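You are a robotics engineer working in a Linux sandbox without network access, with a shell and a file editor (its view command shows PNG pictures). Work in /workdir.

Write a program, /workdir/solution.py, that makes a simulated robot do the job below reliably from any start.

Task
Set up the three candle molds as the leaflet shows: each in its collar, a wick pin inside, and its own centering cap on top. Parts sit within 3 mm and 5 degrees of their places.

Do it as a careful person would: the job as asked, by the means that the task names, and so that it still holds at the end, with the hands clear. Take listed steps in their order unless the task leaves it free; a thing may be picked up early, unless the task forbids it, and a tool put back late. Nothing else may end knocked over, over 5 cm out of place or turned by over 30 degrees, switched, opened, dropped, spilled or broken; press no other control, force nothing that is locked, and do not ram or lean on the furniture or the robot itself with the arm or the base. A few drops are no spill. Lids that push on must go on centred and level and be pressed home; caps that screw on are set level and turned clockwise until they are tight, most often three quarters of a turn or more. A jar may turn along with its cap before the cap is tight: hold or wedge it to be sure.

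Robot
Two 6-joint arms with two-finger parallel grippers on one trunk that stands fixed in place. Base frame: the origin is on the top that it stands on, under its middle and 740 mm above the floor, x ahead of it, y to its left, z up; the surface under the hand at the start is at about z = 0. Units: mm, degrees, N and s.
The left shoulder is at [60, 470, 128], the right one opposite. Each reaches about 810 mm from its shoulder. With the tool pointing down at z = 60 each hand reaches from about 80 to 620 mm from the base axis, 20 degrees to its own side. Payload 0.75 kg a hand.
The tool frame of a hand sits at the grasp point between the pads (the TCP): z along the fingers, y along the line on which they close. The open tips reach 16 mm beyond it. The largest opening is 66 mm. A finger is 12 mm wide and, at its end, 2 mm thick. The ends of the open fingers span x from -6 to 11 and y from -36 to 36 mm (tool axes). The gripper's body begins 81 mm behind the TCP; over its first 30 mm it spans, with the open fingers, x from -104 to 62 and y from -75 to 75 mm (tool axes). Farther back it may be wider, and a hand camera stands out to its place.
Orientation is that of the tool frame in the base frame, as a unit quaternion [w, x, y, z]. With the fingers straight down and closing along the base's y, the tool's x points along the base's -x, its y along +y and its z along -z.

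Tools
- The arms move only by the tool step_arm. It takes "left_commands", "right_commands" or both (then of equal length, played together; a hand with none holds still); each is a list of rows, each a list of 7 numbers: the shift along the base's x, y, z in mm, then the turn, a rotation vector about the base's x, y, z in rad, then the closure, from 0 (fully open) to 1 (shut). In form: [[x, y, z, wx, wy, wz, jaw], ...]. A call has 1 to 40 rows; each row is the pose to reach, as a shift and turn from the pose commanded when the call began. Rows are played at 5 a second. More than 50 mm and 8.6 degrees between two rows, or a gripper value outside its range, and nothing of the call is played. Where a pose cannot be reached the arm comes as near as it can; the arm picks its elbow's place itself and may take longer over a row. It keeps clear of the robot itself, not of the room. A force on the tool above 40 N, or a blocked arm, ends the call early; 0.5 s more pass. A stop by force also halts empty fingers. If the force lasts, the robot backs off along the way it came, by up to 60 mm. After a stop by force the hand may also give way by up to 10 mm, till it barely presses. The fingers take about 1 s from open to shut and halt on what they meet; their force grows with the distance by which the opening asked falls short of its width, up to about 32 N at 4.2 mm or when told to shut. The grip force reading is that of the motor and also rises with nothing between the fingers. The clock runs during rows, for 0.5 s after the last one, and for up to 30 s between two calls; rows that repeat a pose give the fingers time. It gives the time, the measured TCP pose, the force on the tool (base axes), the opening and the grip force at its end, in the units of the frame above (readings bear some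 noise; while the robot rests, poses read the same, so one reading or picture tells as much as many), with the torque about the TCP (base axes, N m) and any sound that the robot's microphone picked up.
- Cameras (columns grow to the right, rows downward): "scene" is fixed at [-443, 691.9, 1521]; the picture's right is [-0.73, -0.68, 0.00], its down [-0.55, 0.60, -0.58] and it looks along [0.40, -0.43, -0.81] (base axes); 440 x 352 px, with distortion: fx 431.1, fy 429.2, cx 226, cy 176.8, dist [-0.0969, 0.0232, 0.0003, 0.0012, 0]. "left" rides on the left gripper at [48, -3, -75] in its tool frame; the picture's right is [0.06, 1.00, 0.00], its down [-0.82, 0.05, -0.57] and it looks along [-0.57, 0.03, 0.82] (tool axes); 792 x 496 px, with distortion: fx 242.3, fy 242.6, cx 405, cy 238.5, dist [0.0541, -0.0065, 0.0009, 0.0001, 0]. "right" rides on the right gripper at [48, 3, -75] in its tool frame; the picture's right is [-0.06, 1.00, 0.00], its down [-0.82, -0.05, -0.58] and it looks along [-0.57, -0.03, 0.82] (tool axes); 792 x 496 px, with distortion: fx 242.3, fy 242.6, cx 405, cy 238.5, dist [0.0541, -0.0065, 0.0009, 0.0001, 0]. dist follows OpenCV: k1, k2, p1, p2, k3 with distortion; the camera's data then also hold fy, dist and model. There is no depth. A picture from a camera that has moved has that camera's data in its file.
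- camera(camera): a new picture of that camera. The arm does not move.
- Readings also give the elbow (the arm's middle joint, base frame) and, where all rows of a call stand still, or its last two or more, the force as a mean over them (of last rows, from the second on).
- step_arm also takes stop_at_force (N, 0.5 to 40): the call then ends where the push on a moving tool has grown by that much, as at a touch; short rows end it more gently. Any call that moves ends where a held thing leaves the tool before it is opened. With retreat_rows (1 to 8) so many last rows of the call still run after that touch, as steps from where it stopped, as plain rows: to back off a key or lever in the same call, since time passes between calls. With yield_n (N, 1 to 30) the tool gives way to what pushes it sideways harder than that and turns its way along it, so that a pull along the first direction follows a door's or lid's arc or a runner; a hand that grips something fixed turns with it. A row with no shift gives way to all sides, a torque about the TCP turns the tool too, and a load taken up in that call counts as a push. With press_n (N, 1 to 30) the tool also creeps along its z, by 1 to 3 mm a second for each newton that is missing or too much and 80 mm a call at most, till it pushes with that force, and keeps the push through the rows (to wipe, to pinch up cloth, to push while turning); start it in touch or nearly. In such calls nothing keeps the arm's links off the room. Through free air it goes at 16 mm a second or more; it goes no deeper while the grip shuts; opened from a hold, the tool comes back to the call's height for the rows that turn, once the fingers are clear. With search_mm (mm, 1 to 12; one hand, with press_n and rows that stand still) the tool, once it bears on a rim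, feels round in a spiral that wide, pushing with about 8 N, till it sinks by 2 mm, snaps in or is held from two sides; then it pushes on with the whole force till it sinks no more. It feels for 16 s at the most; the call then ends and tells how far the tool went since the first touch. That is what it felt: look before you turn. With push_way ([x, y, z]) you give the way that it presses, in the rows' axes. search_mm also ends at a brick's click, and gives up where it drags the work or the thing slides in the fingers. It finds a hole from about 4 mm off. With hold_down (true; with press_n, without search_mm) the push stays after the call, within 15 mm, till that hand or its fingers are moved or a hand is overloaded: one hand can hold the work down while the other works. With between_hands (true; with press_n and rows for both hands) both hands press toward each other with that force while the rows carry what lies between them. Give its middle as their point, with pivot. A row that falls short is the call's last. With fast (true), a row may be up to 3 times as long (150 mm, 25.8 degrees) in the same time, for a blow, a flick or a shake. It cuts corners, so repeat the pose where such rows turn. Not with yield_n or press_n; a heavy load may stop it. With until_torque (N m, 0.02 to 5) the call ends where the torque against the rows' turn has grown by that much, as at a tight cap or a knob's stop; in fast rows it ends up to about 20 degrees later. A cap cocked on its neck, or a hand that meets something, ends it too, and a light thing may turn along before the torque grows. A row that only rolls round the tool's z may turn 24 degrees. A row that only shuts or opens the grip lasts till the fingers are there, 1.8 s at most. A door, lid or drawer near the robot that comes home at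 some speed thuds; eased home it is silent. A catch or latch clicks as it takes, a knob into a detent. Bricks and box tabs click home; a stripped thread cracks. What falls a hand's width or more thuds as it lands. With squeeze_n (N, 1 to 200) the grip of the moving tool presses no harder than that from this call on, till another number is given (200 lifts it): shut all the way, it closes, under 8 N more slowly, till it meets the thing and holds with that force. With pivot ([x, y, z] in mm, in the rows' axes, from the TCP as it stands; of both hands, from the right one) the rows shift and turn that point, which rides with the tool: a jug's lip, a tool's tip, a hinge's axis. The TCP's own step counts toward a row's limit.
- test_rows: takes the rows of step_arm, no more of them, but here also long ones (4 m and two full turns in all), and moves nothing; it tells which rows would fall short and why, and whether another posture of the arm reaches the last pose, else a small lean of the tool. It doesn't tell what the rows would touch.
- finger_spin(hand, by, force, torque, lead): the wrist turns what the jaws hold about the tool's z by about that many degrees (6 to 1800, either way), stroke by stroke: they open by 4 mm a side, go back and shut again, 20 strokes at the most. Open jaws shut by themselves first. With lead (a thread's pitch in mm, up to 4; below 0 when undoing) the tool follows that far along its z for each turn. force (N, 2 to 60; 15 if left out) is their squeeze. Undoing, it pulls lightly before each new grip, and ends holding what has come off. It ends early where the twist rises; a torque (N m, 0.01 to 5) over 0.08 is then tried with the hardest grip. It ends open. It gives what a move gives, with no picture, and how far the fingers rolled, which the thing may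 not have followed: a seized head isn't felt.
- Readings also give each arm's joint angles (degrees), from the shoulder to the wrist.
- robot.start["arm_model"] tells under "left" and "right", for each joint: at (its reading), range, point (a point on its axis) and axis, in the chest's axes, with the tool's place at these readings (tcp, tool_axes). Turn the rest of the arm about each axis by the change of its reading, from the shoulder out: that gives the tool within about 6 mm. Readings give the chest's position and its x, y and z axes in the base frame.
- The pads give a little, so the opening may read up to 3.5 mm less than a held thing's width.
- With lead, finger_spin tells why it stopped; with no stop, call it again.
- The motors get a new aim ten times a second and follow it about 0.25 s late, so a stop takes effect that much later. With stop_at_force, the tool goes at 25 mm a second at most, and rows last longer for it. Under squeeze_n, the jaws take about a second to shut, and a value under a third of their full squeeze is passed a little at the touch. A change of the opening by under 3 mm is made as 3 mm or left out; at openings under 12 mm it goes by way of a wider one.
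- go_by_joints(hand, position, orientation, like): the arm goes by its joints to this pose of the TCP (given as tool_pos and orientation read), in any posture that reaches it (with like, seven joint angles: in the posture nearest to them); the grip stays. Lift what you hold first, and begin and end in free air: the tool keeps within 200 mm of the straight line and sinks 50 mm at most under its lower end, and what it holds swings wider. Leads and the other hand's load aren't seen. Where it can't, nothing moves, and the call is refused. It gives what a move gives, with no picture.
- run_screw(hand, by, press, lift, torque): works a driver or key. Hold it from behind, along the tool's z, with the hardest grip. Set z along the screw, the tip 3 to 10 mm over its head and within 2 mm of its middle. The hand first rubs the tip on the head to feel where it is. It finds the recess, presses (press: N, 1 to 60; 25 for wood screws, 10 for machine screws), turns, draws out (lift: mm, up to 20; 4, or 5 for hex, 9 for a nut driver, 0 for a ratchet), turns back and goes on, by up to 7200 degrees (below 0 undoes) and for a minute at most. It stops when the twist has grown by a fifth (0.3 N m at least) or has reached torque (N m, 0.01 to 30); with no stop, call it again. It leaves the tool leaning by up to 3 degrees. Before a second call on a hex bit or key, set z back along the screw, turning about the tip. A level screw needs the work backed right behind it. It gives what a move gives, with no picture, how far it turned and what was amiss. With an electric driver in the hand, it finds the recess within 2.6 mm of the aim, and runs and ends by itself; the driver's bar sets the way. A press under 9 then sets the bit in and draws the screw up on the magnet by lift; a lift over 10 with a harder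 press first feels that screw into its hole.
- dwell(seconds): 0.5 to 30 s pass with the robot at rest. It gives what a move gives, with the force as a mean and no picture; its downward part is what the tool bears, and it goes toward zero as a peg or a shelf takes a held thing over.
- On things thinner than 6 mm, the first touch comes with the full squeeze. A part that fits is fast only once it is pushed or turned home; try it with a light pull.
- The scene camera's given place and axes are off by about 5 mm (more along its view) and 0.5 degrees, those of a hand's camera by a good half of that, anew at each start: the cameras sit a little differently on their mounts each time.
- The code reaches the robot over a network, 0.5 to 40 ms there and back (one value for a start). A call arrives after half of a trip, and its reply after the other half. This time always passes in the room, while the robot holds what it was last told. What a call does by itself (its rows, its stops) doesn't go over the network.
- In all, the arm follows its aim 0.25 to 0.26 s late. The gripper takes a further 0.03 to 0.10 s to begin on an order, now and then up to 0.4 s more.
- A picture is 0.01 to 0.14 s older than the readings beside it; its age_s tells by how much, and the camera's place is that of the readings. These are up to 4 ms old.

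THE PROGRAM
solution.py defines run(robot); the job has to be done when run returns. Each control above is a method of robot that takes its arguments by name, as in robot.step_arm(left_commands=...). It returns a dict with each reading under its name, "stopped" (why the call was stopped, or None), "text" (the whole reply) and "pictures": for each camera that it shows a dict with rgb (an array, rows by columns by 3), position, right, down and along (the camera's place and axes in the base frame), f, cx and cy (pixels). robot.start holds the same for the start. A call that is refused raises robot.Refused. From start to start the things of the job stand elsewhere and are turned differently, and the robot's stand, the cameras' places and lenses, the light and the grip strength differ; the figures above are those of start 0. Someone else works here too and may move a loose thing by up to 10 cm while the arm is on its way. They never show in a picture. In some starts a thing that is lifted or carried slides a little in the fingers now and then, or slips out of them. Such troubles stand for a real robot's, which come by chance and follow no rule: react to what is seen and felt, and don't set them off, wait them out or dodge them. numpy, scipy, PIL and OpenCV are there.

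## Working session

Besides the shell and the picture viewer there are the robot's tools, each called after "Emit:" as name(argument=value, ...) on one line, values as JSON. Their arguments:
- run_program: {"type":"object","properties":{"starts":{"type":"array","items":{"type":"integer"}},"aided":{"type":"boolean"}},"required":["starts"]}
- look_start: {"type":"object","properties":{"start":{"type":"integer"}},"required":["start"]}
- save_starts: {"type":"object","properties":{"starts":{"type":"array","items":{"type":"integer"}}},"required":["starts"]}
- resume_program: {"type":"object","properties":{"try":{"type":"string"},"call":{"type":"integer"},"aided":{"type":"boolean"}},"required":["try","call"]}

Start 0 reads:
t: 0.0
left_tool_pos: [289.5, 20.0, 210.0]
left_orientation: [-0.003, 0.0, 1.0, 0.007]
left_wrist_force: [0.4, 0.0, -0.9]
left_wrist_torque: [-0.04, -0.01, 0.0]
left_width: 66.0
left_gripper_force: 0.1
left_joint angles: [63.0, 33.5, 0.0, 44.1, 0.0, 103.3, 62.9]
left_elbow: [157.9, 278.0, 345.0]
right_tool_pos: [357.1, -297.6, 246.2]
right_orientation: [-0.004, -0.001, 1.0, -0.003]
right_wrist_force: [0.4, 0.5, -0.1]
right_wrist_torque: [0.0, 0.03, -0.02]
right_width: 66.0
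right_gripper_force: 0.0
right_joint angles: [30.2, -2.6, 0.0, 89.7, -0.1, 93.5, 30.0]
right_elbow: [100.1, -447.1, 430.1]
chest position: [-0.1, -0.1, 128.2]
chest axes: [[1.0, 0.0, 0.0], [0.0, 1.0, 0.0], [0.0, 0.0, 1.0]]
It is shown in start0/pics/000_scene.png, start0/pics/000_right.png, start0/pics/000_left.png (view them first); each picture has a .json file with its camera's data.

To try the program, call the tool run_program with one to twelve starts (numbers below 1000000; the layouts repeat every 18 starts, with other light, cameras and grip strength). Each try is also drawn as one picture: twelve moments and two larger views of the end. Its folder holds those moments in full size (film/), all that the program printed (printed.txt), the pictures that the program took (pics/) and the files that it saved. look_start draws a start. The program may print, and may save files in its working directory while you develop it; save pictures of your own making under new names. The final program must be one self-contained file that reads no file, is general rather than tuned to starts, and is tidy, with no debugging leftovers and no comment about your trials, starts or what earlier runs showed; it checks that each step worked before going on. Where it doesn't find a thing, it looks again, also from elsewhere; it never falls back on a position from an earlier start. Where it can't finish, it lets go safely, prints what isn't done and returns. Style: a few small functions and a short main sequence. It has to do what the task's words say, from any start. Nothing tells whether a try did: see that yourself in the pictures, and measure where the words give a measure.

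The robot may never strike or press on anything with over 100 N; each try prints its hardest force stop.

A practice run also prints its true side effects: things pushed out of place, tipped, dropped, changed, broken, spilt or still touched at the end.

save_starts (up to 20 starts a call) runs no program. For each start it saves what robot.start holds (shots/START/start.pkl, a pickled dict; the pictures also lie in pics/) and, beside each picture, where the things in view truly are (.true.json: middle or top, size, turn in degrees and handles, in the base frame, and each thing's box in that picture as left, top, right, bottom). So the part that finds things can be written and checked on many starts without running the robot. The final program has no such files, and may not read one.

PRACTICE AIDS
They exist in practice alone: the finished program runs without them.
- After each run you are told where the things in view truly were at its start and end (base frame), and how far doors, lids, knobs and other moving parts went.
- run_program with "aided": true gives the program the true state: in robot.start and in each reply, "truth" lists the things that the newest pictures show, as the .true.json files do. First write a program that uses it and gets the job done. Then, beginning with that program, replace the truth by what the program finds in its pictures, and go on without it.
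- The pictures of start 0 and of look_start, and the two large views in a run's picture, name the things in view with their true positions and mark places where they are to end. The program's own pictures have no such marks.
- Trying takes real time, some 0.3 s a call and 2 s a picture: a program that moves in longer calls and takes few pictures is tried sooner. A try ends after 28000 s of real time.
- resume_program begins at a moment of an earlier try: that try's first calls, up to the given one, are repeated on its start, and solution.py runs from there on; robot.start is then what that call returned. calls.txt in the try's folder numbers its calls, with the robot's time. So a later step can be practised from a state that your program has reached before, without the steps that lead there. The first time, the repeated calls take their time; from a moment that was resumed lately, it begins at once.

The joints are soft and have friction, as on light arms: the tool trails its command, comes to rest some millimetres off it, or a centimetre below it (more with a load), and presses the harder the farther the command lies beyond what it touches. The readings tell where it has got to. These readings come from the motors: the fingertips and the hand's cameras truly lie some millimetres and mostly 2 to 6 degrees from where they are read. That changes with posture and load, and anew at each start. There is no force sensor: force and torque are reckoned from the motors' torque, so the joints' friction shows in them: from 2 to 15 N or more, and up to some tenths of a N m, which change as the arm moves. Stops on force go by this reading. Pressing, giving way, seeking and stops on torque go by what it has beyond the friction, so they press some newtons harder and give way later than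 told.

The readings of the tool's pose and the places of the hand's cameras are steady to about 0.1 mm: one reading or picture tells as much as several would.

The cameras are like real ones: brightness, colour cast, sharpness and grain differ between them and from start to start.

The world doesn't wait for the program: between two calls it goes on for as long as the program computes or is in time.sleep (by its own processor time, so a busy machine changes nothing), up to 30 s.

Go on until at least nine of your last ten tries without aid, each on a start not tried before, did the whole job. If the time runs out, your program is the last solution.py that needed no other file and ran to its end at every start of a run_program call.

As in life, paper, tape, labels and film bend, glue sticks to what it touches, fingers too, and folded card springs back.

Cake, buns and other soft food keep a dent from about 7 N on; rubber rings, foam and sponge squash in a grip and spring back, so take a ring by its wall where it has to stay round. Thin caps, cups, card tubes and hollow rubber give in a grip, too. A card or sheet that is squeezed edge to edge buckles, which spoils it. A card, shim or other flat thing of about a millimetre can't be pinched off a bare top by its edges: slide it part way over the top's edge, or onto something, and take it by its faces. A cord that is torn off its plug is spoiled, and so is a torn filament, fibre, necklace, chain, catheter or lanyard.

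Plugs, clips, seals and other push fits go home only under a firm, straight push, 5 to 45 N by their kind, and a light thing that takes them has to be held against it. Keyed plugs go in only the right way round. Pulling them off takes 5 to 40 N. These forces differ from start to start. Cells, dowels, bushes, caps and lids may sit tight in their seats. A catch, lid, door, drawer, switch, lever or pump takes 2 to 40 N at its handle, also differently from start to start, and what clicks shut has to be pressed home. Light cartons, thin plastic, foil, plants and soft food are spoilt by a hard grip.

```bash
cd /workdir; ls -laR . | head -50; cat start0/pics/*.json; nproc; free -g; python3 -c "import cv2, scipy, numpy; print(cv2.__version__, scipy.__version__, numpy.__version__)"
```

```text
.:
total 16
drwxr-xr-x  4 agent agent 4096 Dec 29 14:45 .
drwxr-xr-x 22 root  root  4096 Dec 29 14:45 ..
drwxr-xr-x  2 agent agent 4096 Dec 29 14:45 pics
drwxr-xr-x  3 agent agent 4096 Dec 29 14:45 start0

./pics:
total 8
drwxr-xr-x 2 agent agent 4096 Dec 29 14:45 .
drwxr-xr-x 4 agent agent 4096 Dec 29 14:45 ..

./start0:
total 12
drwxr-xr-x 3 agent agent 4096 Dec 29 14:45 .
drwxr-xr-x 4 agent agent 4096 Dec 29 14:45 ..
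drwxr-xr-x 2 agent agent 4096 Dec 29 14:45 pics

./start0/pics:
total 1272
drwxr-xr-x 2 agent agent   4096 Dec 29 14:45 .
drwxr-xr-x 3 agent agent   4096 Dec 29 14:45 ..
-rw-r--r-- 1 agent agent    271 Jan  1  1970 000_left.json
-rw-r--r-- 1 agent agent 587231 Jan  1  1970 000_left.png
-rw-r--r-- 1 agent agent    275 Jan  1  1970 000_right.json
-rw-r--r-- 1 agent agent 438596 Jan  1  1970 000_right.png
-rw-r--r-- 1 agent agent    275 Jan  1  1970 000_scene.json
-rw-r--r-- 1 agent agent 248299 Jan  1  1970 000_scene.png
{"position": [242.4, 16.3, 286.1], "right": [-0.0603, 0.998, 0.0146], "down": [0.8207, 0.0413, 0.5698], "along": [0.5681, 0.0463, -0.8217], "f": 242.3, "cx": 405.0, "cy": 238.5, "fy": 242.6, "dist": [0.0541, -0.0065, 0.0009, 0.0001, 0], "model": "radial", "age_s": 0.095}{"position": [310.2, -294.6, 321.4], "right": [0.0565, 0.9984, -0.0059], "down": [0.8205, -0.0431, 0.5701], "along": [0.5689, -0.037, -0.8215], "f": 242.3, "cx": 405.0, "cy": 238.5, "fy": 242.6, "dist": [0.0541, -0.0065, 0.0009, 0.0001, 0], "model": "radial", "age_s": 0.076}{"position": [-443.0, 691.9, 1521.0], "right": [-0.734, -0.6791, 0.0], "down": [-0.5522, 0.5968, -0.5822], "along": [0.3954, -0.4273, -0.8131], "f": 431.1, "cx": 226.0, "cy": 176.8, "fy": 429.2, "dist": [-0.0969, 0.0232, 0.0003, 0.0012, 0], "model": "radial", "age_s": 0.068}2
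               total        used        free      shared  buff/cache   available
Mem:               3           0           3           0           0           3
Swap:              0           0           0
4.12.0 1.16.1 2.3.5
```

View /workdir/start0/pics/000_scene.png

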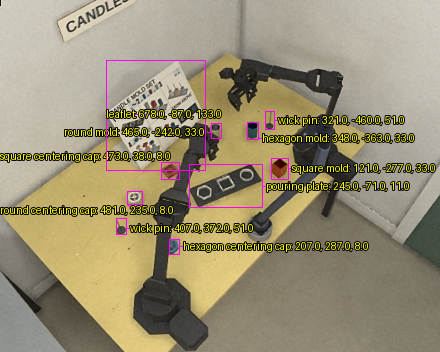

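View /workdir/start0/pics/000_right.png

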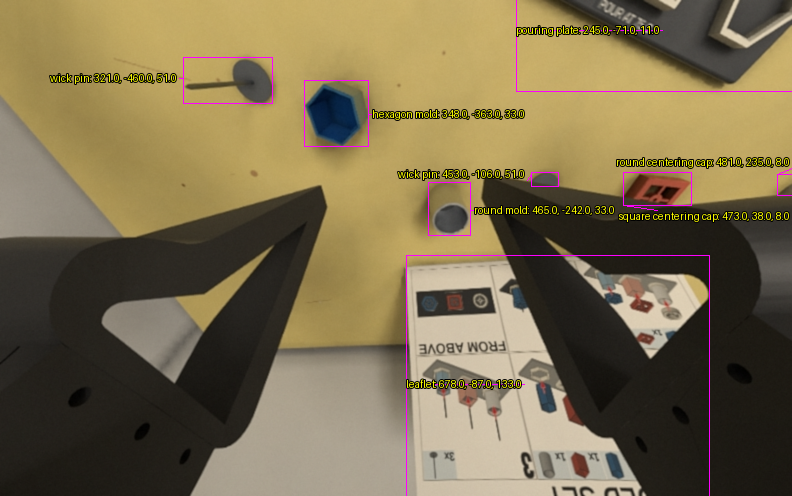

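View /workdir/start0/pics/000_left.png

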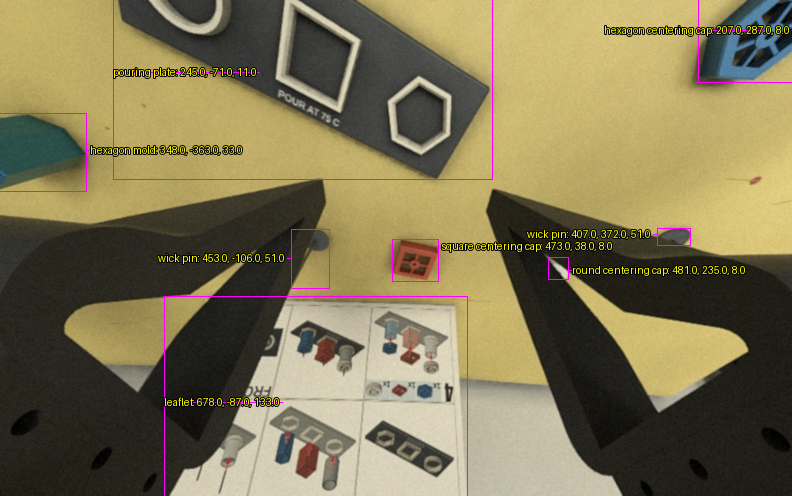

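Emit:
save_starts(starts=[0,1,2,3,4,5,6,7,8,9,10,11,12,13,14,15,16,17])

```text
shots/0: start.pkl, pics/000_scene.true.json, pics/000_right.true.json, pics/000_left.true.json
shots/1: start.pkl, pics/000_scene.true.json, pics/000_right.true.json, pics/000_left.true.json
shots/2: start.pkl, pics/000_scene.true.json, pics/000_right.true.json, pics/000_left.true.json
shots/3: start.pkl, pics/000_scene.true.json, pics/000_right.true.json, pics/000_left.true.json
shots/4: start.pkl, pics/000_scene.true.json, pics/000_right.true.json, pics/000_left.true.json
shots/5: start.pkl, pics/000_scene.true.json, pics/000_right.true.json, pics/000_left.true.json
shots/6: start.pkl, pics/000_scene.true.json, pics/000_right.true.json, pics/000_left.true.json
shots/7: start.pkl, pics/000_scene.true.json, pics/000_right.true.json, pics/000_left.true.json
shots/8: start.pkl, pics/000_scene.true.json, pics/000_right.true.json, pics/000_left.true.json
shots/9: start.pkl, pics/000_scene.true.json, pics/000_right.true.json, pics/000_left.true.json
shots/10: start.pkl, pics/000_scene.true.json, pics/000_right.true.json, pics/000_left.true.json
shots/11: start.pkl, pics/000_scene.true.json, pics/000_right.true.json, pics/000_left.true.json
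shots/12: start.pkl, pics/000_scene.true.json, pics/000_right.true.json, pics/000_left.true.json
shots/13: start.pkl, pics/000_scene.true.json, pics/000_right.true.json, pics/000_left.true.json
shots/14: start.pkl, pics/000_scene.true.json, pics/000_right.true.json, pics/000_left.true.json
shots/15: start.pkl, pics/000_scene.true.json, pics/000_right.true.json, pics/000_left.true.json
shots/16: start.pkl, pics/000_scene.true.json, pics/000_right.true.json, pics/000_left.true.json
shots/17: start.pkl, pics/000_scene.true.json, pics/000_right.true.json, pics/000_left.true.json
```

Emit:
look_start(start=1)

```text
t: 0.0
left_tool_pos: [380.6, 173.2, 210.7]
left_orientation: [-0.004, 0.001, 1.0, 0.004]
left_wrist_force: [0.5, -0.2, 0.2]
left_wrist_torque: [0.01, 0.01, 0.01]
left_width: 66.0
left_gripper_force: 0.0
left_joint angles: [42.8, 16.0, 0.0, 72.1, 0.0, 92.8, 42.7]
left_elbow: [163.1, 374.9, 400.0]
right_tool_pos: [363.3, -206.5, 211.8]
right_orientation: [-0.004, 0.0, 1.0, -0.003]
right_wrist_force: [-0.9, 0.2, 0.0]
right_wrist_torque: [0.01, 0.03, -0.01]
right_width: 66.0
right_gripper_force: 0.0
right_joint angles: [40.9, 8.7, 0.0, 82.1, 0.2, 89.9, 40.8]
right_elbow: [139.0, -401.9, 416.0]
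chest position: [-0.1, -0.2, 128.1]
chest axes: [[1.0, -0.0002, 0.0], [0.0002, 1.0, 0.0], [0.0, 0.0, 1.0]]
pictures: runs/002_start1/pics/000_scene.png, runs/002_start1/pics/000_right.png, runs/002_start1/pics/000_left.png
```

```bash
cd /workdir; ls -R shots/0 runs; cat shots/0/pics/000_scene.true.json; echo; python3 -c "
import pickle
d=pickle.load(open('shots/0/start.pkl','rb'))
for k,v in d.items():
    if k=='pictures':
        for c,p in v.items():
            print(c,{a:(b if a!='rgb' else b.shape) for a,b in p.items()})
    else: print(k,':',v)
"
```

```text
runs:
002_start1

runs/002_start1:
pics

runs/002_start1/pics:
000_left.json
000_left.png
000_right.json
000_right.png
000_scene.json
000_scene.png

shots/0:
pics
start.pkl

shots/0/pics:
000_left.json
000_left.png
000_left.true.json
000_right.json
000_right.png
000_right.true.json
000_scene.json
000_scene.png
000_scene.true.json
{"time_s": 0.0, "things": [{"name": "pouring plate", "centre": [245.0, -71.0, 11.0], "size": [300.0, 100.0, 21.0], "yaw": 69.0, "tilt": 0, "foot_top_z": [0.0, 21.0], "box": [189, 164, 262, 207]}, {"name": "round mold", "centre": [465.0, -242.0, 33.0], "size": [46.0, 46.0, 66.0], "yaw": 82.0, "tilt": 0, "foot_top_z": [0.0, 66.0], "box": [211, 123, 221, 138]}, {"name": "wick pin", "centre": [407.0, 372.0, 51.0], "size": [38.0, 38.0, 101.0], "yaw": 5.0, "tilt": 0, "foot_top_z": [0.0, 101.0], "box": [116, 218, 126, 234]}, {"name": "round centering cap", "centre": [481.0, 235.0, 8.0], "size": [55.0, 55.0, 16.0], "yaw": 58.0, "tilt": 0, "foot_top_z": [0.0, 16.0], "box": [127, 191, 142, 204]}, {"name": "square mold", "centre": [121.0, -277.0, 33.0], "size": [46.0, 46.0, 66.0], "yaw": 176.0, "tilt": 0, "foot_top_z": [0.0, 66.0], "box": [271, 158, 288, 179]}, {"name": "wick pin", "centre":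 [453.0, -106.0, 51.0], "size": [38.0, 38.0, 101.0], "yaw": 159.0, "tilt": 0, "foot_top_z": [0.0, 101.0]}, {"name": "square centering cap", "centre": [473.0, 38.0, 8.0], "size": [55.0, 55.0, 16.0], "yaw": -9.0, "tilt": 0, "foot_top_z": [0.0, 16.0], "box": [161, 162, 179, 179]}, {"name": "hexagon mold", "centre": [348.0, -363.0, 33.0], "size": [53.0, 46.0, 66.0], "yaw": 68.0, "tilt": 0, "foot_top_z": [0.0, 66.0], "box": [247, 122, 258, 139]}, {"name": "wick pin", "centre": [321.0, -460.0, 51.0], "size": [38.0, 38.0, 101.0], "yaw": 102.0, "tilt": 0, "foot_top_z": [0.0, 101.0], "box": [265, 111, 274, 129]}, {"name": "hexagon centering cap", "centre": [207.0, 287.0, 8.0], "size": [64.0, 55.0, 16.0], "yaw": -151.0, "tilt": 0, "foot_top_z": [0.0, 16.0], "box": [169, 239, 179, 254]}, {"name": "leaflet", "centre": [678.0, -87.0, 133.0], "size": [420.0, 193.0, 265.0], "yaw": -87.0, "tilt": 0, "foot_top_z": [0.0, 265.0], "box": [106, 60, 205, 170]}]}
stopped : None
text : t: 0.0
left_tool_pos: [289.5, 20.0, 210.0]
left_orientation: [-0.003, 0.0, 1.0, 0.007]
left_wrist_force: [0.4, 0.0, -0.9]
left_wrist_torque: [-0.04, -0.01, 0.0]
left_width: 66.0
left_gripper_force: 0.1
left_joint angles: [63.0, 33.5, 0.0, 44.1, 0.0, 103.3, 62.9]
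left_elbow: [157.9, 278.0, 345.0]
right_tool_pos: [357.1, -297.6, 246.2]
right_orientation: [-0.004, -0.001, 1.0, -0.003]
right_wrist_force: [0.4, 0.5, -0.1]
right_wrist_torque: [0.0, 0.03, -0.02]
right_width: 66.0
right_gripper_force: 0.0
right_joint angles: [30.2, -2.6, 0.0, 89.7, -0.1, 93.5, 30.0]
right_elbow: [100.1, -447.1, 430.1]
chest position: [-0.1, -0.1, 128.2]
chest axes: [[1.0, 0.0, 0.0], [0.0, 1.0, 0.0], [0.0, 0.0, 1.0]]
t : 0.0
left_tool_pos : [289.5, 20.0, 210.0]
left_orientation : [-0.003, 0.0, 1.0, 0.007]
left_wrist_force : [0.4, 0.0, -0.9]
left_wrist_torque : [-0.04, -0.01, 0.0]
left_width : 66.0
left_gripper_force : 0.1
left_joint angles : [63.0, 33.5, 0.0, 44.1, 0.0, 103.3, 62.9]
left_elbow : [157.9, 278.0, 345.0]
right_tool_pos : [357.1, -297.6, 246.2]
right_orientation : [-0.004, -0.001, 1.0, -0.003]
right_wrist_force : [0.4, 0.5, -0.1]
right_wrist_torque : [0.0, 0.03, -0.02]
right_width : 66.0
right_gripper_force : 0.0
right_joint angles : [30.2, -2.6, 0.0, 89.7, -0.1, 93.5, 30.0]
right_elbow : [100.1, -447.1, 430.1]
chest position : [-0.1, -0.1, 128.2]
chest axes : [[1.0, 0.0, 0.0], [0.0, 1.0, 0.0], [0.0, 0.0, 1.0]]
scene {'position': array([-443. ,  691.9, 1521. ]), 'right': array([-0.734 , -0.6791,  0.    ]), 'down': array([-0.5522,  0.5968, -0.5822]), 'along': array([ 0.3954, -0.4273, -0.8131]), 'f': 431.1, 'cx': 226.0, 'cy': 176.8, 'fy': 429.2, 'dist': array([-0.0969,  0.0232,  0.0003,  0.0012,  0.    ]), 'model': 'radial', 'age_s': 0.068, 'rgb': (352, 440, 3)}
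right {'position': array([ 310.2, -294.6,  321.4]), 'right': array([ 0.0565,  0.9984, -0.0059]), 'down': array([ 0.8205, -0.0431,  0.5701]), 'along': array([ 0.5689, -0.037 , -0.8215]), 'f': 242.3, 'cx': 405.0, 'cy': 238.5, 'fy': 242.6, 'dist': array([ 0.0541, -0.0065,  0.0009,  0.0001,  0.    ]), 'model': 'radial', 'age_s': 0.076, 'rgb': (496, 792, 3)}
left {'position': array([242.4,  16.3, 286.1]), 'right': array([-0.0603,  0.998 ,  0.0146]), 'down': array([0.8207, 0.0413, 0.5698]), 'along': array([ 0.5681,  0.0463, -0.8217]), 'f': 242.3, 'cx': 405.0, 'cy': 238.5, 'fy': 242.6, 'dist': array([ 0.0541, -0.0065,  0.0009,  0.0001,  0.    ]), 'model': 'radial', 'age_s': 0.095, 'rgb': (496, 792, 3)}
arm_model : {'left': {'at': [63.0, 33.52, 0.0, 44.07, 0.03, 103.33, 62.94], 'range': [[-175.0, 175.0], [-104.0, 70.0], [0.0, 0.0], [2.0, 178.0], [-175.0, 175.0], [-105.0, 126.0], [-175.0, 175.0]], 'point': [[60.0, 470.0, -48.0], [60.0, 470.0, 0.0], [60.0, 470.0, 0.0], [157.8, 278.1, 217.2], [246.4, 104.1, 260.2], [290.8, 17.1, 281.7], [289.9, 18.5, 177.0]], 'axis': [[0.0, 0.0, -1.0], [0.891, 0.454, 0.0], [0.0, 0.0, 0.0], [0.891, 0.454, 0.0], [-0.4434, 0.8702, -0.2149], [0.8911, 0.4539, -0.0006], [0.0078, -0.014, 0.9999]], 'slides': [False, False, False, False, False, False, False], 'tcp': [289.3, 19.9, 82.0], 'tool_axes': [[-1.0, 0.0004, 0.007], [0.0005, 0.9999, 0.014], [-0.007, 0.014, -0.9999]]}, 'right': {'at': [30.19, -2.63, 0.0, 89.65, -0.07, 93.48, 30.0], 'range': [[-175.0, 175.0], [-104.0, 70.0], [0.0, 0.0], [2.0, 178.0], [-175.0, 175.0], [-105.0, 126.0], [-175.0, 175.0]], 'point': [[60.0, -470.0, -48.0], [60.0, -470.0, 0.0], [60.0, -470.0, 0.0], [99.5, -447.0, 302.5], [272.2, -346.6, 312.8], [358.5, -296.4, 318.0], [357.8, -296.9, 213.3]], 'axis': [[0.0, 0.0, 1.0], [-0.5028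, 0.8644, 0.0], [0.0, 0.0, 0.0], [-0.5028, 0.8644, 0.0], [0.8632, 0.5021, 0.052], [-0.5027, 0.8644, -0.0012], [-0.007, -0.0054, -1.0]], 'slides': [False, False, False, False, False, False, False], 'tcp': [357.2, -297.5, 118.3], 'tool_axes': [[-1.0, -0.0023, 0.0062], [-0.0023, 1.0, -0.0054], [-0.0062, -0.0054, -1.0]]}}
```

View /workdir/runs/002_start1/pics/000_scene.png

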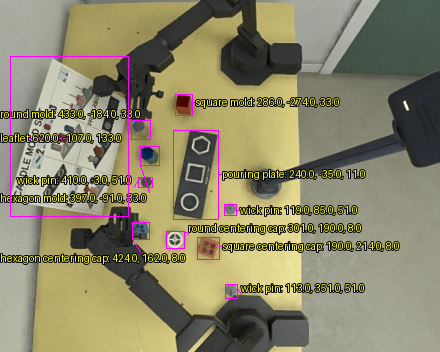

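```bash
cd /workdir; python3 -c "
import pickle, json, numpy as np, cv2
ims=[]
for s in range(18):
    d=pickle.load(open(f'shots/{s}/start.pkl','rb'))
    p=d['pictures']['scene']
    print('==',s,p['rgb'].shape,p['position'],p['along'],p['f'],p['dist'], 'L',d['left_tool_pos'],'R',d['right_tool_pos'], d['arm_model']['left']['point'][1], d['arm_model']['right']['point'][1], d['chest position'])
    q=d['pictures']['left']; print('   ',q['rgb'].shape,q['f'],q['cx'],q['cy'],q['dist'], q['model'])
    T={}
    for c in ['scene','left','right']:
        for t in json.load(open(f'shots/{s}/pics/000_{c}.true.json'))['things']:
            T[(t['name'],tuple(t['centre']))]=t
    for k,t in sorted(T.items()):
        print('     ',t['name'],t['centre'],t['size'],t['yaw'],t['tilt'])
" > layouts.txt; head -120 layouts.txt; grep == layouts.txt
```

```text
== 0 (352, 440, 3) [-443.   691.9 1521. ] [ 0.3954 -0.4273 -0.8131] 431.1 [-0.0969  0.0232  0.0003  0.0012  0.    ] L [289.5, 20.0, 210.0] R [357.1, -297.6, 246.2] [60.0, 470.0, 0.0] [60.0, -470.0, 0.0] [-0.1, -0.1, 128.2]
    (496, 792, 3) 242.3 405.0 238.5 [ 0.0541 -0.0065  0.0009  0.0001  0.    ] radial
      hexagon centering cap [207.0, 287.0, 8.0] [64.0, 55.0, 16.0] -151.0 0
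      hexagon mold [348.0, -363.0, 33.0] [53.0, 46.0, 66.0] 68.0 0
      leaflet [678.0, -87.0, 133.0] [420.0, 193.0, 265.0] -87.0 0
      pouring plate [245.0, -71.0, 11.0] [300.0, 100.0, 21.0] 69.0 0
      round centering cap [481.0, 235.0, 8.0] [55.0, 55.0, 16.0] 58.0 0
      round mold [465.0, -242.0, 33.0] [46.0, 46.0, 66.0] 82.0 0
      square centering cap [473.0, 38.0, 8.0] [55.0, 55.0, 16.0] -9.0 0
      square mold [121.0, -277.0, 33.0] [46.0, 46.0, 66.0] 176.0 0
      wick pin [321.0, -460.0, 51.0] [38.0, 38.0, 101.0] 102.0 0
      wick pin [407.0, 372.0, 51.0] [38.0, 38.0, 101.0] 5.0 0
      wick pin [453.0, -106.0, 51.0] [38.0, 38.0, 101.0] 159.0 0
== 1 (352, 440, 3) [ 130.7  141.7 1014. ] [ 0.0039 -0.1625 -0.9867] 298.7 [-0.0969  0.0232  0.0003  0.0012  0.    ] L [380.6, 173.2, 210.7] R [363.3, -206.5, 211.8] [60.0, 470.0, 0.0] [60.0, -470.0, 0.0] [-0.1, -0.2, 128.1]
    (496, 792, 3) 242.3 405.0 238.5 [ 0.0541 -0.0065  0.0009  0.0001  0.    ] radial
      hexagon centering cap [424.0, 162.0, 8.0] [64.0, 55.0, 16.0] -9.0 0
      hexagon mold [397.0, -91.0, 33.0] [53.0, 46.0, 66.0] 144.0 0
      leaflet [620.0, -107.0, 133.0] [420.0, 193.0, 265.0] -100.0 0
      pouring plate [240.0, -35.0, 11.0] [300.0, 100.0, 21.0] -99.0 0
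      round centering cap [301.0, 190.0, 8.0] [55.0, 55.0, 16.0] -90.0 0
      round mold [433.0, -184.0, 33.0] [46.0, 46.0, 66.0] -48.0 0
      square centering cap [190.0, 214.0, 8.0] [55.0, 55.0, 16.0] -108.0 0
      square mold [286.0, -274.0, 33.0] [46.0, 46.0, 66.0] -5.0 0
      wick pin [113.0, 351.0, 51.0] [38.0, 38.0, 101.0] -124.0 0
      wick pin [119.0, 85.0, 51.0] [38.0, 38.0, 101.0] 92.0 0
      wick pin [410.0, -3.0, 51.0] [38.0, 38.0, 101.0] -151.0 0
== 2 (352, 440, 3) [ 245.1 -607.5  809.6] [-4.000e-04  6.033e-01 -7.975e-01] 350.6 [-0.0969  0.0232  0.0003  0.0012  0.    ] L [318.7, 154.7, 275.2] R [328.1, -132.1, 210.6] [60.0, 470.0, 0.0] [60.0, -470.0, 0.0] [0.1, 0.0, 128.0]
    (496, 792, 3) 242.3 405.0 238.5 [ 0.0541 -0.0065  0.0009  0.0001  0.    ] radial
      hexagon centering cap [412.0, 312.0, 8.0] [64.0, 55.0, 16.0] 137.0 0
      hexagon mold [299.0, -212.0, 33.0] [53.0, 46.0, 66.0] 172.0 0
      leaflet [638.0, 41.0, 133.0] [420.0, 193.0, 265.0] -70.0 0
      pouring plate [306.0, 58.0, 11.0] [300.0, 100.0, 21.0] -89.0 0
      round centering cap [218.0, 313.0, 8.0] [55.0, 55.0, 16.0] -155.0 0
      round mold [340.0, -349.0, 33.0] [46.0, 46.0, 66.0] 130.0 0
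      square centering cap [119.0, 41.0, 8.0] [55.0, 55.0, 16.0] 160.0 0
      square mold [419.0, -57.0, 33.0] [46.0, 46.0, 66.0] -130.0 0
      wick pin [176.0, 188.0, 51.0] [38.0, 38.0, 101.0] 164.0 0
      wick pin [210.0, -152.0, 51.0] [38.0, 38.0, 101.0] 174.0 0
      wick pin [311.0, 420.0, 51.0] [38.0, 38.0, 101.0] -117.0 0
== 3 (352, 440, 3) [-330.1  853.8 1091.2] [ 0.4439 -0.5471 -0.7097] 431.1 [-0.0969  0.0232  0.0003  0.0012  0.    ] L [371.2, 391.1, 270.6] R [409.8, -568.9, 200.5] [60.0, 470.0, 0.0] [60.0, -470.0, 0.0] [0.0, 0.0, 128.1]
    (496, 792, 3) 242.3 405.0 238.5 [ 0.0541 -0.0065  0.0009  0.0001  0.    ] radial
      hexagon centering cap [110.0, 311.0, 8.0] [64.0, 55.0, 16.0] -20.0 0
      hexagon mold [234.0, -341.0, 33.0] [53.0, 46.0, 66.0] 58.0 0
      pouring plate [304.0, 71.0, 11.0] [300.0, 100.0, 21.0] 84.0 0
      round centering cap [466.0, 268.0, 8.0] [55.0, 55.0, 16.0] 67.0 0
      round mold [294.0, -428.0, 33.0] [46.0, 46.0, 66.0] 129.0 0
      square centering cap [239.0, 487.0, 8.0] [55.0, 55.0, 16.0] 99.0 0
      square mold [441.0, -41.0, 33.0] [46.0, 46.0, 66.0] 126.0 0
      wick pin [140.0, 208.0, 51.0] [38.0, 38.0, 101.0] 88.0 0
      wick pin [175.0, 24.0, 51.0] [38.0, 38.0, 101.0] -6.0 0
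      wick pin [433.0, 63.0, 51.0] [38.0, 38.0, 101.0] -43.0 0
== 4 (352, 440, 3) [-244.9  489.5  719.3] [ 0.5333 -0.5163 -0.6701] 358.8 [-0.0969  0.0232  0.0003  0.0012  0.    ] L [380.0, 248.8, 212.2] R [336.7, -112.2, 211.7] [60.0, 470.0, 0.0] [60.0, -470.0, 0.0] [-0.1, 0.2, 128.1]
    (496, 792, 3) 242.3 405.0 238.5 [ 0.0541 -0.0065  0.0009  0.0001  0.    ] radial
      hexagon centering cap [179.0, 335.0, 8.0] [64.0, 55.0, 16.0] 57.0 0
      hexagon mold [423.0, -83.0, 33.0] [53.0, 46.0, 66.0] -97.0 0
      leaflet [670.0, 61.0, 133.0] [420.0, 193.0, 265.0] -79.0 0
      pouring plate [215.0, -23.0, 11.0] [300.0, 100.0, 21.0] -131.0 0
      round centering cap [307.0, 266.0, 8.0] [55.0, 55.0, 16.0] -141.0 0
      round mold [251.0, -446.0, 33.0] [46.0, 46.0, 66.0] 141.0 0
      square centering cap [424.0, 301.0, 8.0] [55.0, 55.0, 16.0] -98.0 0
      square mold [401.0, -276.0, 33.0] [46.0, 46.0, 66.0] 54.0 0
      wick pin [144.0, 203.0, 51.0] [38.0, 38.0, 101.0] 130.0 0
      wick pin [408.0, 86.0, 51.0] [38.0, 38.0, 101.0] 132.0 0
      wick pin [494.0, 133.0, 51.0] [38.0, 38.0, 101.0] 104.0 0
== 5 (352, 440, 3) [-371.  -642.8 1086.1] [ 0.4523  0.4679 -0.7593] 431.1 [-0.0969  0.0232  0.0003  0.0012  0.    ] L [331.8, 125.0, 236.3] R [320.1, -152.3, 212.5] [60.0, 470.0, 0.0] [60.0, -470.0, 0.0] [0.3, 0.0, 128.0]
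    (496, 792, 3) 242.3 405.0 238.5 [ 0.0541 -0.0065  0.0009  0.0001  0.    ] radial
      hexagon centering cap [215.0, 384.0, 8.0] [64.0, 55.0, 16.0] -171.0 0
      hexagon mold [306.0, -341.0, 33.0] [53.0, 46.0, 66.0] 13.0 0
      leaflet [629.0, -34.0, 133.0] [420.0, 193.0, 265.0] -85.0 0
      pouring plate [160.0, 70.0, 11.0] [300.0, 100.0, 21.0] 84.0 0
      round centering cap [358.0, 442.0, 8.0] [55.0, 55.0, 16.0] 146.0 0
      round mold [305.0, -146.0, 33.0] [46.0, 46.0, 66.0] -47.0 0
      square centering cap [368.0, 151.0, 8.0] [55.0, 55.0, 16.0] -9.0 0
      square mold [200.0, -324.0, 33.0] [46.0, 46.0, 66.0] 72.0 0
      wick pin [322.0, 53.0, 51.0] [38.0, 38.0, 101.0] 153.0 0
      wick pin [410.0, 261.0, 51.0] [38.0, 38.0, 101.0] -142.0 0
      wick pin [435.0, -35.0, 51.0] [38.0, 38.0, 101.0] 41.0 0
== 6 (352, 440, 3) [ -90.9  682.3 1103.4] [ 0.2511 -0.5696 -0.7827] 431.1 [-0.0969  0.0232  0.0003  0.0012  0.    ] L [345.5, 80.3, 210.1] R [368.2, -198.2, 211.5] [60.0, 470.0, 0.0] [60.0, -470.0, 0.0] [0.0, 0.1, 127.9]
    (496, 792, 3) 242.3 405.0 238.5 [ 0.0541 -0.0065  0.0009  0.0001  0.    ] radial
      hexagon centering cap [430.0, 200.0, 8.0] [64.0, 55.0, 16.0] 137.0 0
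      hexagon mold [406.0, -378.0, 33.0] [53.0, 46.0, 66.0] 42.0 0
      leaflet [583.0, -85.0, 133.0] [420.0, 193.0, 265.0] -90.0 0
      pouring plate [202.0, -18.0, 11.0] [300.0, 100.0, 21.0] -109.0 0
      round centering cap [299.0, 250.0, 8.0] [55.0, 55.0, 16.0] -97.0 0
      round mold [48.0, -212.0, 33.0] [46.0, 46.0, 66.0] -141.0 0
      square centering cap [375.0, 36.0, 8.0] [55.0, 55.0, 16.0] -1.0 0
      square mold [295.0, -320.0, 33.0] [46.0, 46.0, 66.0] -1.0 0
      wick pin [110.0, 255.0, 51.0] [38.0, 38.0, 101.0] 43.0 0
      wick pin [370.0, 115.0, 51.0] [38.0, 38.0, 101.0] 137.0 0
      wick pin [411.0, -140.0, 51.0] [38.0, 38.0, 101.0] -7.0 0
== 7 (352, 440, 3) [-560.2 1033.6 1296.6] [ 0.4724 -0.5646 -0.6768] 431.1 [-0.0969  0.0232  0.0003  0.0012  0.    ] L [377.9, 178.9, 211.6] R [333.6, -119.2, 211.9] [60.0, 470.0, 0.0] [60.0, -470.0, 0.0] [0.0, 0.0, 127.9]
    (496, 792, 3) 242.3 405.0 238.5 [ 0.0541 -0.0065  0.0009  0.0001  0.    ] radial
      hexagon centering cap [261.0, 360.0, 8.0] [64.0, 55.0, 16.0] 63.0 0
      hexagon mold [313.0, -120.0, 33.0] [53.0, 46.0, 66.0] 135.0 0
      leaflet [617.0, 91.0, 133.0] [420.0, 193.0, 265.0] -90.0 0
      pouring plate [141.0, 76.0, 11.0] [300.0, 100.0, 21.0] -85.0 0
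      round centering cap [294.0, 459.0, 8.0] [55.0, 55.0, 16.0] 97.0 0
      round mold [316.0, -260.0, 33.0] [46.0, 46.0, 66.0] 111.0 0
      square centering cap [435.0, 131.0, 8.0] [55.0, 55.0, 16.0] -142.0 0
      square mold [501.0, -170.0, 33.0] [46.0, 46.0, 66.0] 178.0 0
      wick pin [261.0, 252.0, 51.0] [38.0, 38.0, 101.0] 113.0 0
      wick pin [276.0, -36.0, 51.0] [38.0, 38.0, 101.0] 78.0 0
      wick pin [289.0, 129.0, 51.0] [38.0, 38.0, 101.0] -144.0 0
== 8 (352, 440, 3) [-143.5 -487.7  800.9] [ 0.4566  0.5017 -0.7347] 431.1 [-0.0969  0.0232  0.0003  0.0012  0.    ] L [374.8, 186.7, 210.9] R [315.0, -161.4, 211.7] [60.0, 470.0, 0.0] [60.0, -470.0, 0.0] [0.0, -0.2, 128.1]
    (496, 792, 3) 242.3 405.0 238.5 [ 0.0541 -0.0065  0.0009  0.0001  0.    ] radial
      hexagon centering cap [418.0, 201.0, 8.0] [64.0, 55.0, 16.0] -166.0 0
      hexagon mold [480.0, -238.0, 33.0] [53.0, 46.0, 66.0] 12.0 0
      leaflet [686.0, -14.0, 133.0] [420.0, 193.0, 265.0] -91.0 0
      pouring plate [307.0, -70.0, 11.0] [300.0, 100.0, 21.0] -91.0 0
      round centering cap [310.0, 171.0, 8.0] [55.0, 55.0, 16.0] 45.0 0
      round mold [101.0, -5.0, 33.0] [46.0, 46.0, 66.0] -85.0 0
      square centering cap [139.0, 283.0, 8.0] [55.0, 55.0, 16.0] -165.0 0
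      square mold [183.0, -197.0, 33.0] [46.0, 46.0, 66.0] 38.0 0
      wick pin [191.0, 55.0, 51.0] [38.0, 38.0, 101.0] -132.0 0
      wick pin [415.0, -57.0, 51.0] [38.0, 38.0, 101.0] 8.0 0
      wick pin [459.0, 70.0, 51.0] [38.0, 38.0, 101.0] 98.0 0
== 9 (352, 440, 3) [ 731.4 -641.8 1284.1] [-0.3064  0.4379 -0.8452] 431.1 [-0.0969  0.0232  0.0003  0.0012  0.    ] L [347.9, 67.0, 210.1] R [336.1, -249.1, 265.5] [60.0, 470.0, 0.0] [60.0, -470.0, 0.0] [-0.2, -0.1, 127.9]
    (496, 792, 3) 242.3 405.0 238.5 [ 0.0541 -0.0065  0.0009  0.0001  0.    ] radial
      hexagon centering cap [344.0, -339.0, 8.0] [64.0, 55.0, 16.0] 99.0 0
      hexagon mold [60.0, 306.0, 33.0] [53.0, 46.0, 66.0] -127.0 0
== 0 (352, 440, 3) [-443.   691.9 1521. ] [ 0.3954 -0.4273 -0.8131] 431.1 [-0.0969  0.0232  0.0003  0.0012  0.    ] L [289.5, 20.0, 210.0] R [357.1, -297.6, 246.2] [60.0, 470.0, 0.0] [60.0, -470.0, 0.0] [-0.1, -0.1, 128.2]
== 1 (352, 440, 3) [ 130.7  141.7 1014. ] [ 0.0039 -0.1625 -0.9867] 298.7 [-0.0969  0.0232  0.0003  0.0012  0.    ] L [380.6, 173.2, 210.7] R [363.3, -206.5, 211.8] [60.0, 470.0, 0.0] [60.0, -470.0, 0.0] [-0.1, -0.2, 128.1]
== 2 (352, 440, 3) [ 245.1 -607.5  809.6] [-4.000e-04  6.033e-01 -7.975e-01] 350.6 [-0.0969  0.0232  0.0003  0.0012  0.    ] L [318.7, 154.7, 275.2] R [328.1, -132.1, 210.6] [60.0, 470.0, 0.0] [60.0, -470.0, 0.0] [0.1, 0.0, 128.0]
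== 3 (352, 440, 3) [-330.1  853.8 1091.2] [ 0.4439 -0.5471 -0.7097] 431.1 [-0.0969  0.0232  0.0003  0.0012  0.    ] L [371.2, 391.1, 270.6] R [409.8, -568.9, 200.5] [60.0, 470.0, 0.0] [60.0, -470.0, 0.0] [0.0, 0.0, 128.1]
== 4 (352, 440, 3) [-244.9  489.5  719.3] [ 0.5333 -0.5163 -0.6701] 358.8 [-0.0969  0.0232  0.0003  0.0012  0.    ] L [380.0, 248.8, 212.2] R [336.7, -112.2, 211.7] [60.0, 470.0, 0.0] [60.0, -470.0, 0.0] [-0.1, 0.2, 128.1]
== 5 (352, 440, 3) [-371.  -642.8 1086.1] [ 0.4523  0.4679 -0.7593] 431.1 [-0.0969  0.0232  0.0003  0.0012  0.    ] L [331.8, 125.0, 236.3] R [320.1, -152.3, 212.5] [60.0, 470.0, 0.0] [60.0, -470.0, 0.0] [0.3, 0.0, 128.0]
== 6 (352, 440, 3) [ -90.9  682.3 1103.4] [ 0.2511 -0.5696 -0.7827] 431.1 [-0.0969  0.0232  0.0003  0.0012  0.    ] L [345.5, 80.3, 210.1] R [368.2, -198.2, 211.5] [60.0, 470.0, 0.0] [60.0, -470.0, 0.0] [0.0, 0.1, 127.9]
== 7 (352, 440, 3) [-560.2 1033.6 1296.6] [ 0.4724 -0.5646 -0.6768] 431.1 [-0.0969  0.0232  0.0003  0.0012  0.    ] L [377.9, 178.9, 211.6] R [333.6, -119.2, 211.9] [60.0, 470.0, 0.0] [60.0, -470.0, 0.0] [0.0, 0.0, 127.9]
== 8 (352, 440, 3) [-143.5 -487.7  800.9] [ 0.4566  0.5017 -0.7347] 431.1 [-0.0969  0.0232  0.0003  0.0012  0.    ] L [374.8, 186.7, 210.9] R [315.0, -161.4, 211.7] [60.0, 470.0, 0.0] [60.0, -470.0, 0.0] [0.0, -0.2, 128.1]
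== 9 (352, 440, 3) [ 731.4 -641.8 1284.1] [-0.3064  0.4379 -0.8452] 431.1 [-0.0969  0.0232  0.0003  0.0012  0.    ] L [347.9, 67.0, 210.1] R [336.1, -249.1, 265.5] [60.0, 470.0, 0.0] [60.0, -470.0, 0.0] [-0.2, -0.1, 127.9]
== 10 (352, 440, 3) [-292.9 1157.1 1231.4] [ 0.3192 -0.6903 -0.6493] 431.1 [-0.0969  0.0232  0.0003  0.0012  0.    ] L [334.8, 116.4, 231.8] R [319.6, -152.7, 212.1] [60.0, 470.0, 0.0] [60.0, -470.0, 0.0] [0.0, -0.1, 127.8]
== 11 (352, 440, 3) [-138.4 -556.2  921.7] [ 0.3856  0.4237 -0.8196] 355.8 [-0.0969  0.0232  0.0003  0.0012  0.    ] L [290.3, 3.4, 210.3] R [320.7, -356.6, 243.2] [60.0, 470.0, 0.0] [60.0, -470.0, 0.0] [0.1, -0.0, 128.1]
== 12 (352, 440, 3) [126.9 853.1 627.1] [ 0.0233 -0.76   -0.6495] 351.1 [-0.0969  0.0232  0.0003  0.0012  0.    ] L [352.2, 372.6, 298.3] R [289.9, -2.8, 210.5] [60.0, 470.0, 0.0] [60.0, -470.0, 0.0] [0.1, -0.1, 128.2]
== 13 (352, 440, 3) [-219.1  387.9  830.2] [ 0.4755 -0.4382 -0.7628] 402.2 [-0.0969  0.0232  0.0003  0.0012  0.    ] L [333.9, 118.5, 211.1] R [331.9, -123.5, 243.1] [60.0, 470.0, 0.0] [60.0, -470.0, 0.0] [-0.0, 0.1, 128.0]
== 14 (352, 440, 3) [-351.8  807.3 1507.3] [ 0.3038 -0.487  -0.8188] 431.1 [-0.0969  0.0232  0.0003  0.0012  0.    ] L [348.6, 62.8, 210.6] R [288.6, -204.7, 299.3] [60.0, 470.0, 0.0] [60.0, -470.0, 0.0] [0.1, -0.1, 128.0]
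== 15 (352, 440, 3) [-366.1  890.5  982. ] [ 0.418  -0.63   -0.6545] 431.1 [-0.0969  0.0232  0.0003  0.0012  0.    ] L [374.7, 186.3, 211.9] R [331.1, -124.2, 211.6] [60.0, 470.0, 0.0] [60.0, -470.0, 0.0] [0.1, -0.2, 128.0]
== 16 (352, 440, 3) [ -15.3  723.9 1167.3] [ 0.2091 -0.5262 -0.8242] 431.1 [-0.0969  0.0232  0.0003  0.0012  0.    ] L [380.0, 175.9, 212.3] R [335.1, -115.1, 237.2] [60.0, 470.0, 0.0] [60.0, -470.0, 0.0] [0.1, 0.0, 127.9]
== 17 (352, 440, 3) [-366.   411.   622.2] [ 0.6656 -0.4626 -0.5856] 354.4 [-0.0969  0.0232  0.0003  0.0012  0.    ] L [290.1, -11.6, 209.8] R [373.1, -443.5, 309.9] [60.0, 470.0, 0.0] [60.0, -470.0, 0.0] [0.0, -0.1, 128.1]
```

```bash
cd /workdir; mkdir -p tmp; python3 -c "
import pickle, json, numpy as np, cv2
for g in range(2):
  ims=[]
  for s in range(9*g,9*g+9):
    d=pickle.load(open(f'shots/{s}/start.pkl','rb'))
    im=d['pictures']['scene']['rgb'][:,:,::-1].copy()
    im=cv2.resize(im,(550,440),interpolation=cv2.INTER_CUBIC)
    cv2.putText(im,str(s),(5,25),0,0.8,(0,0,255),2)
    ims.append(im)
  cv2.imwrite(f'tmp/scenes{g}.png',np.vstack([np.hstack(ims[i*3:i*3+3]) for i in range(3)]))
"
```

```text
(no output)
```

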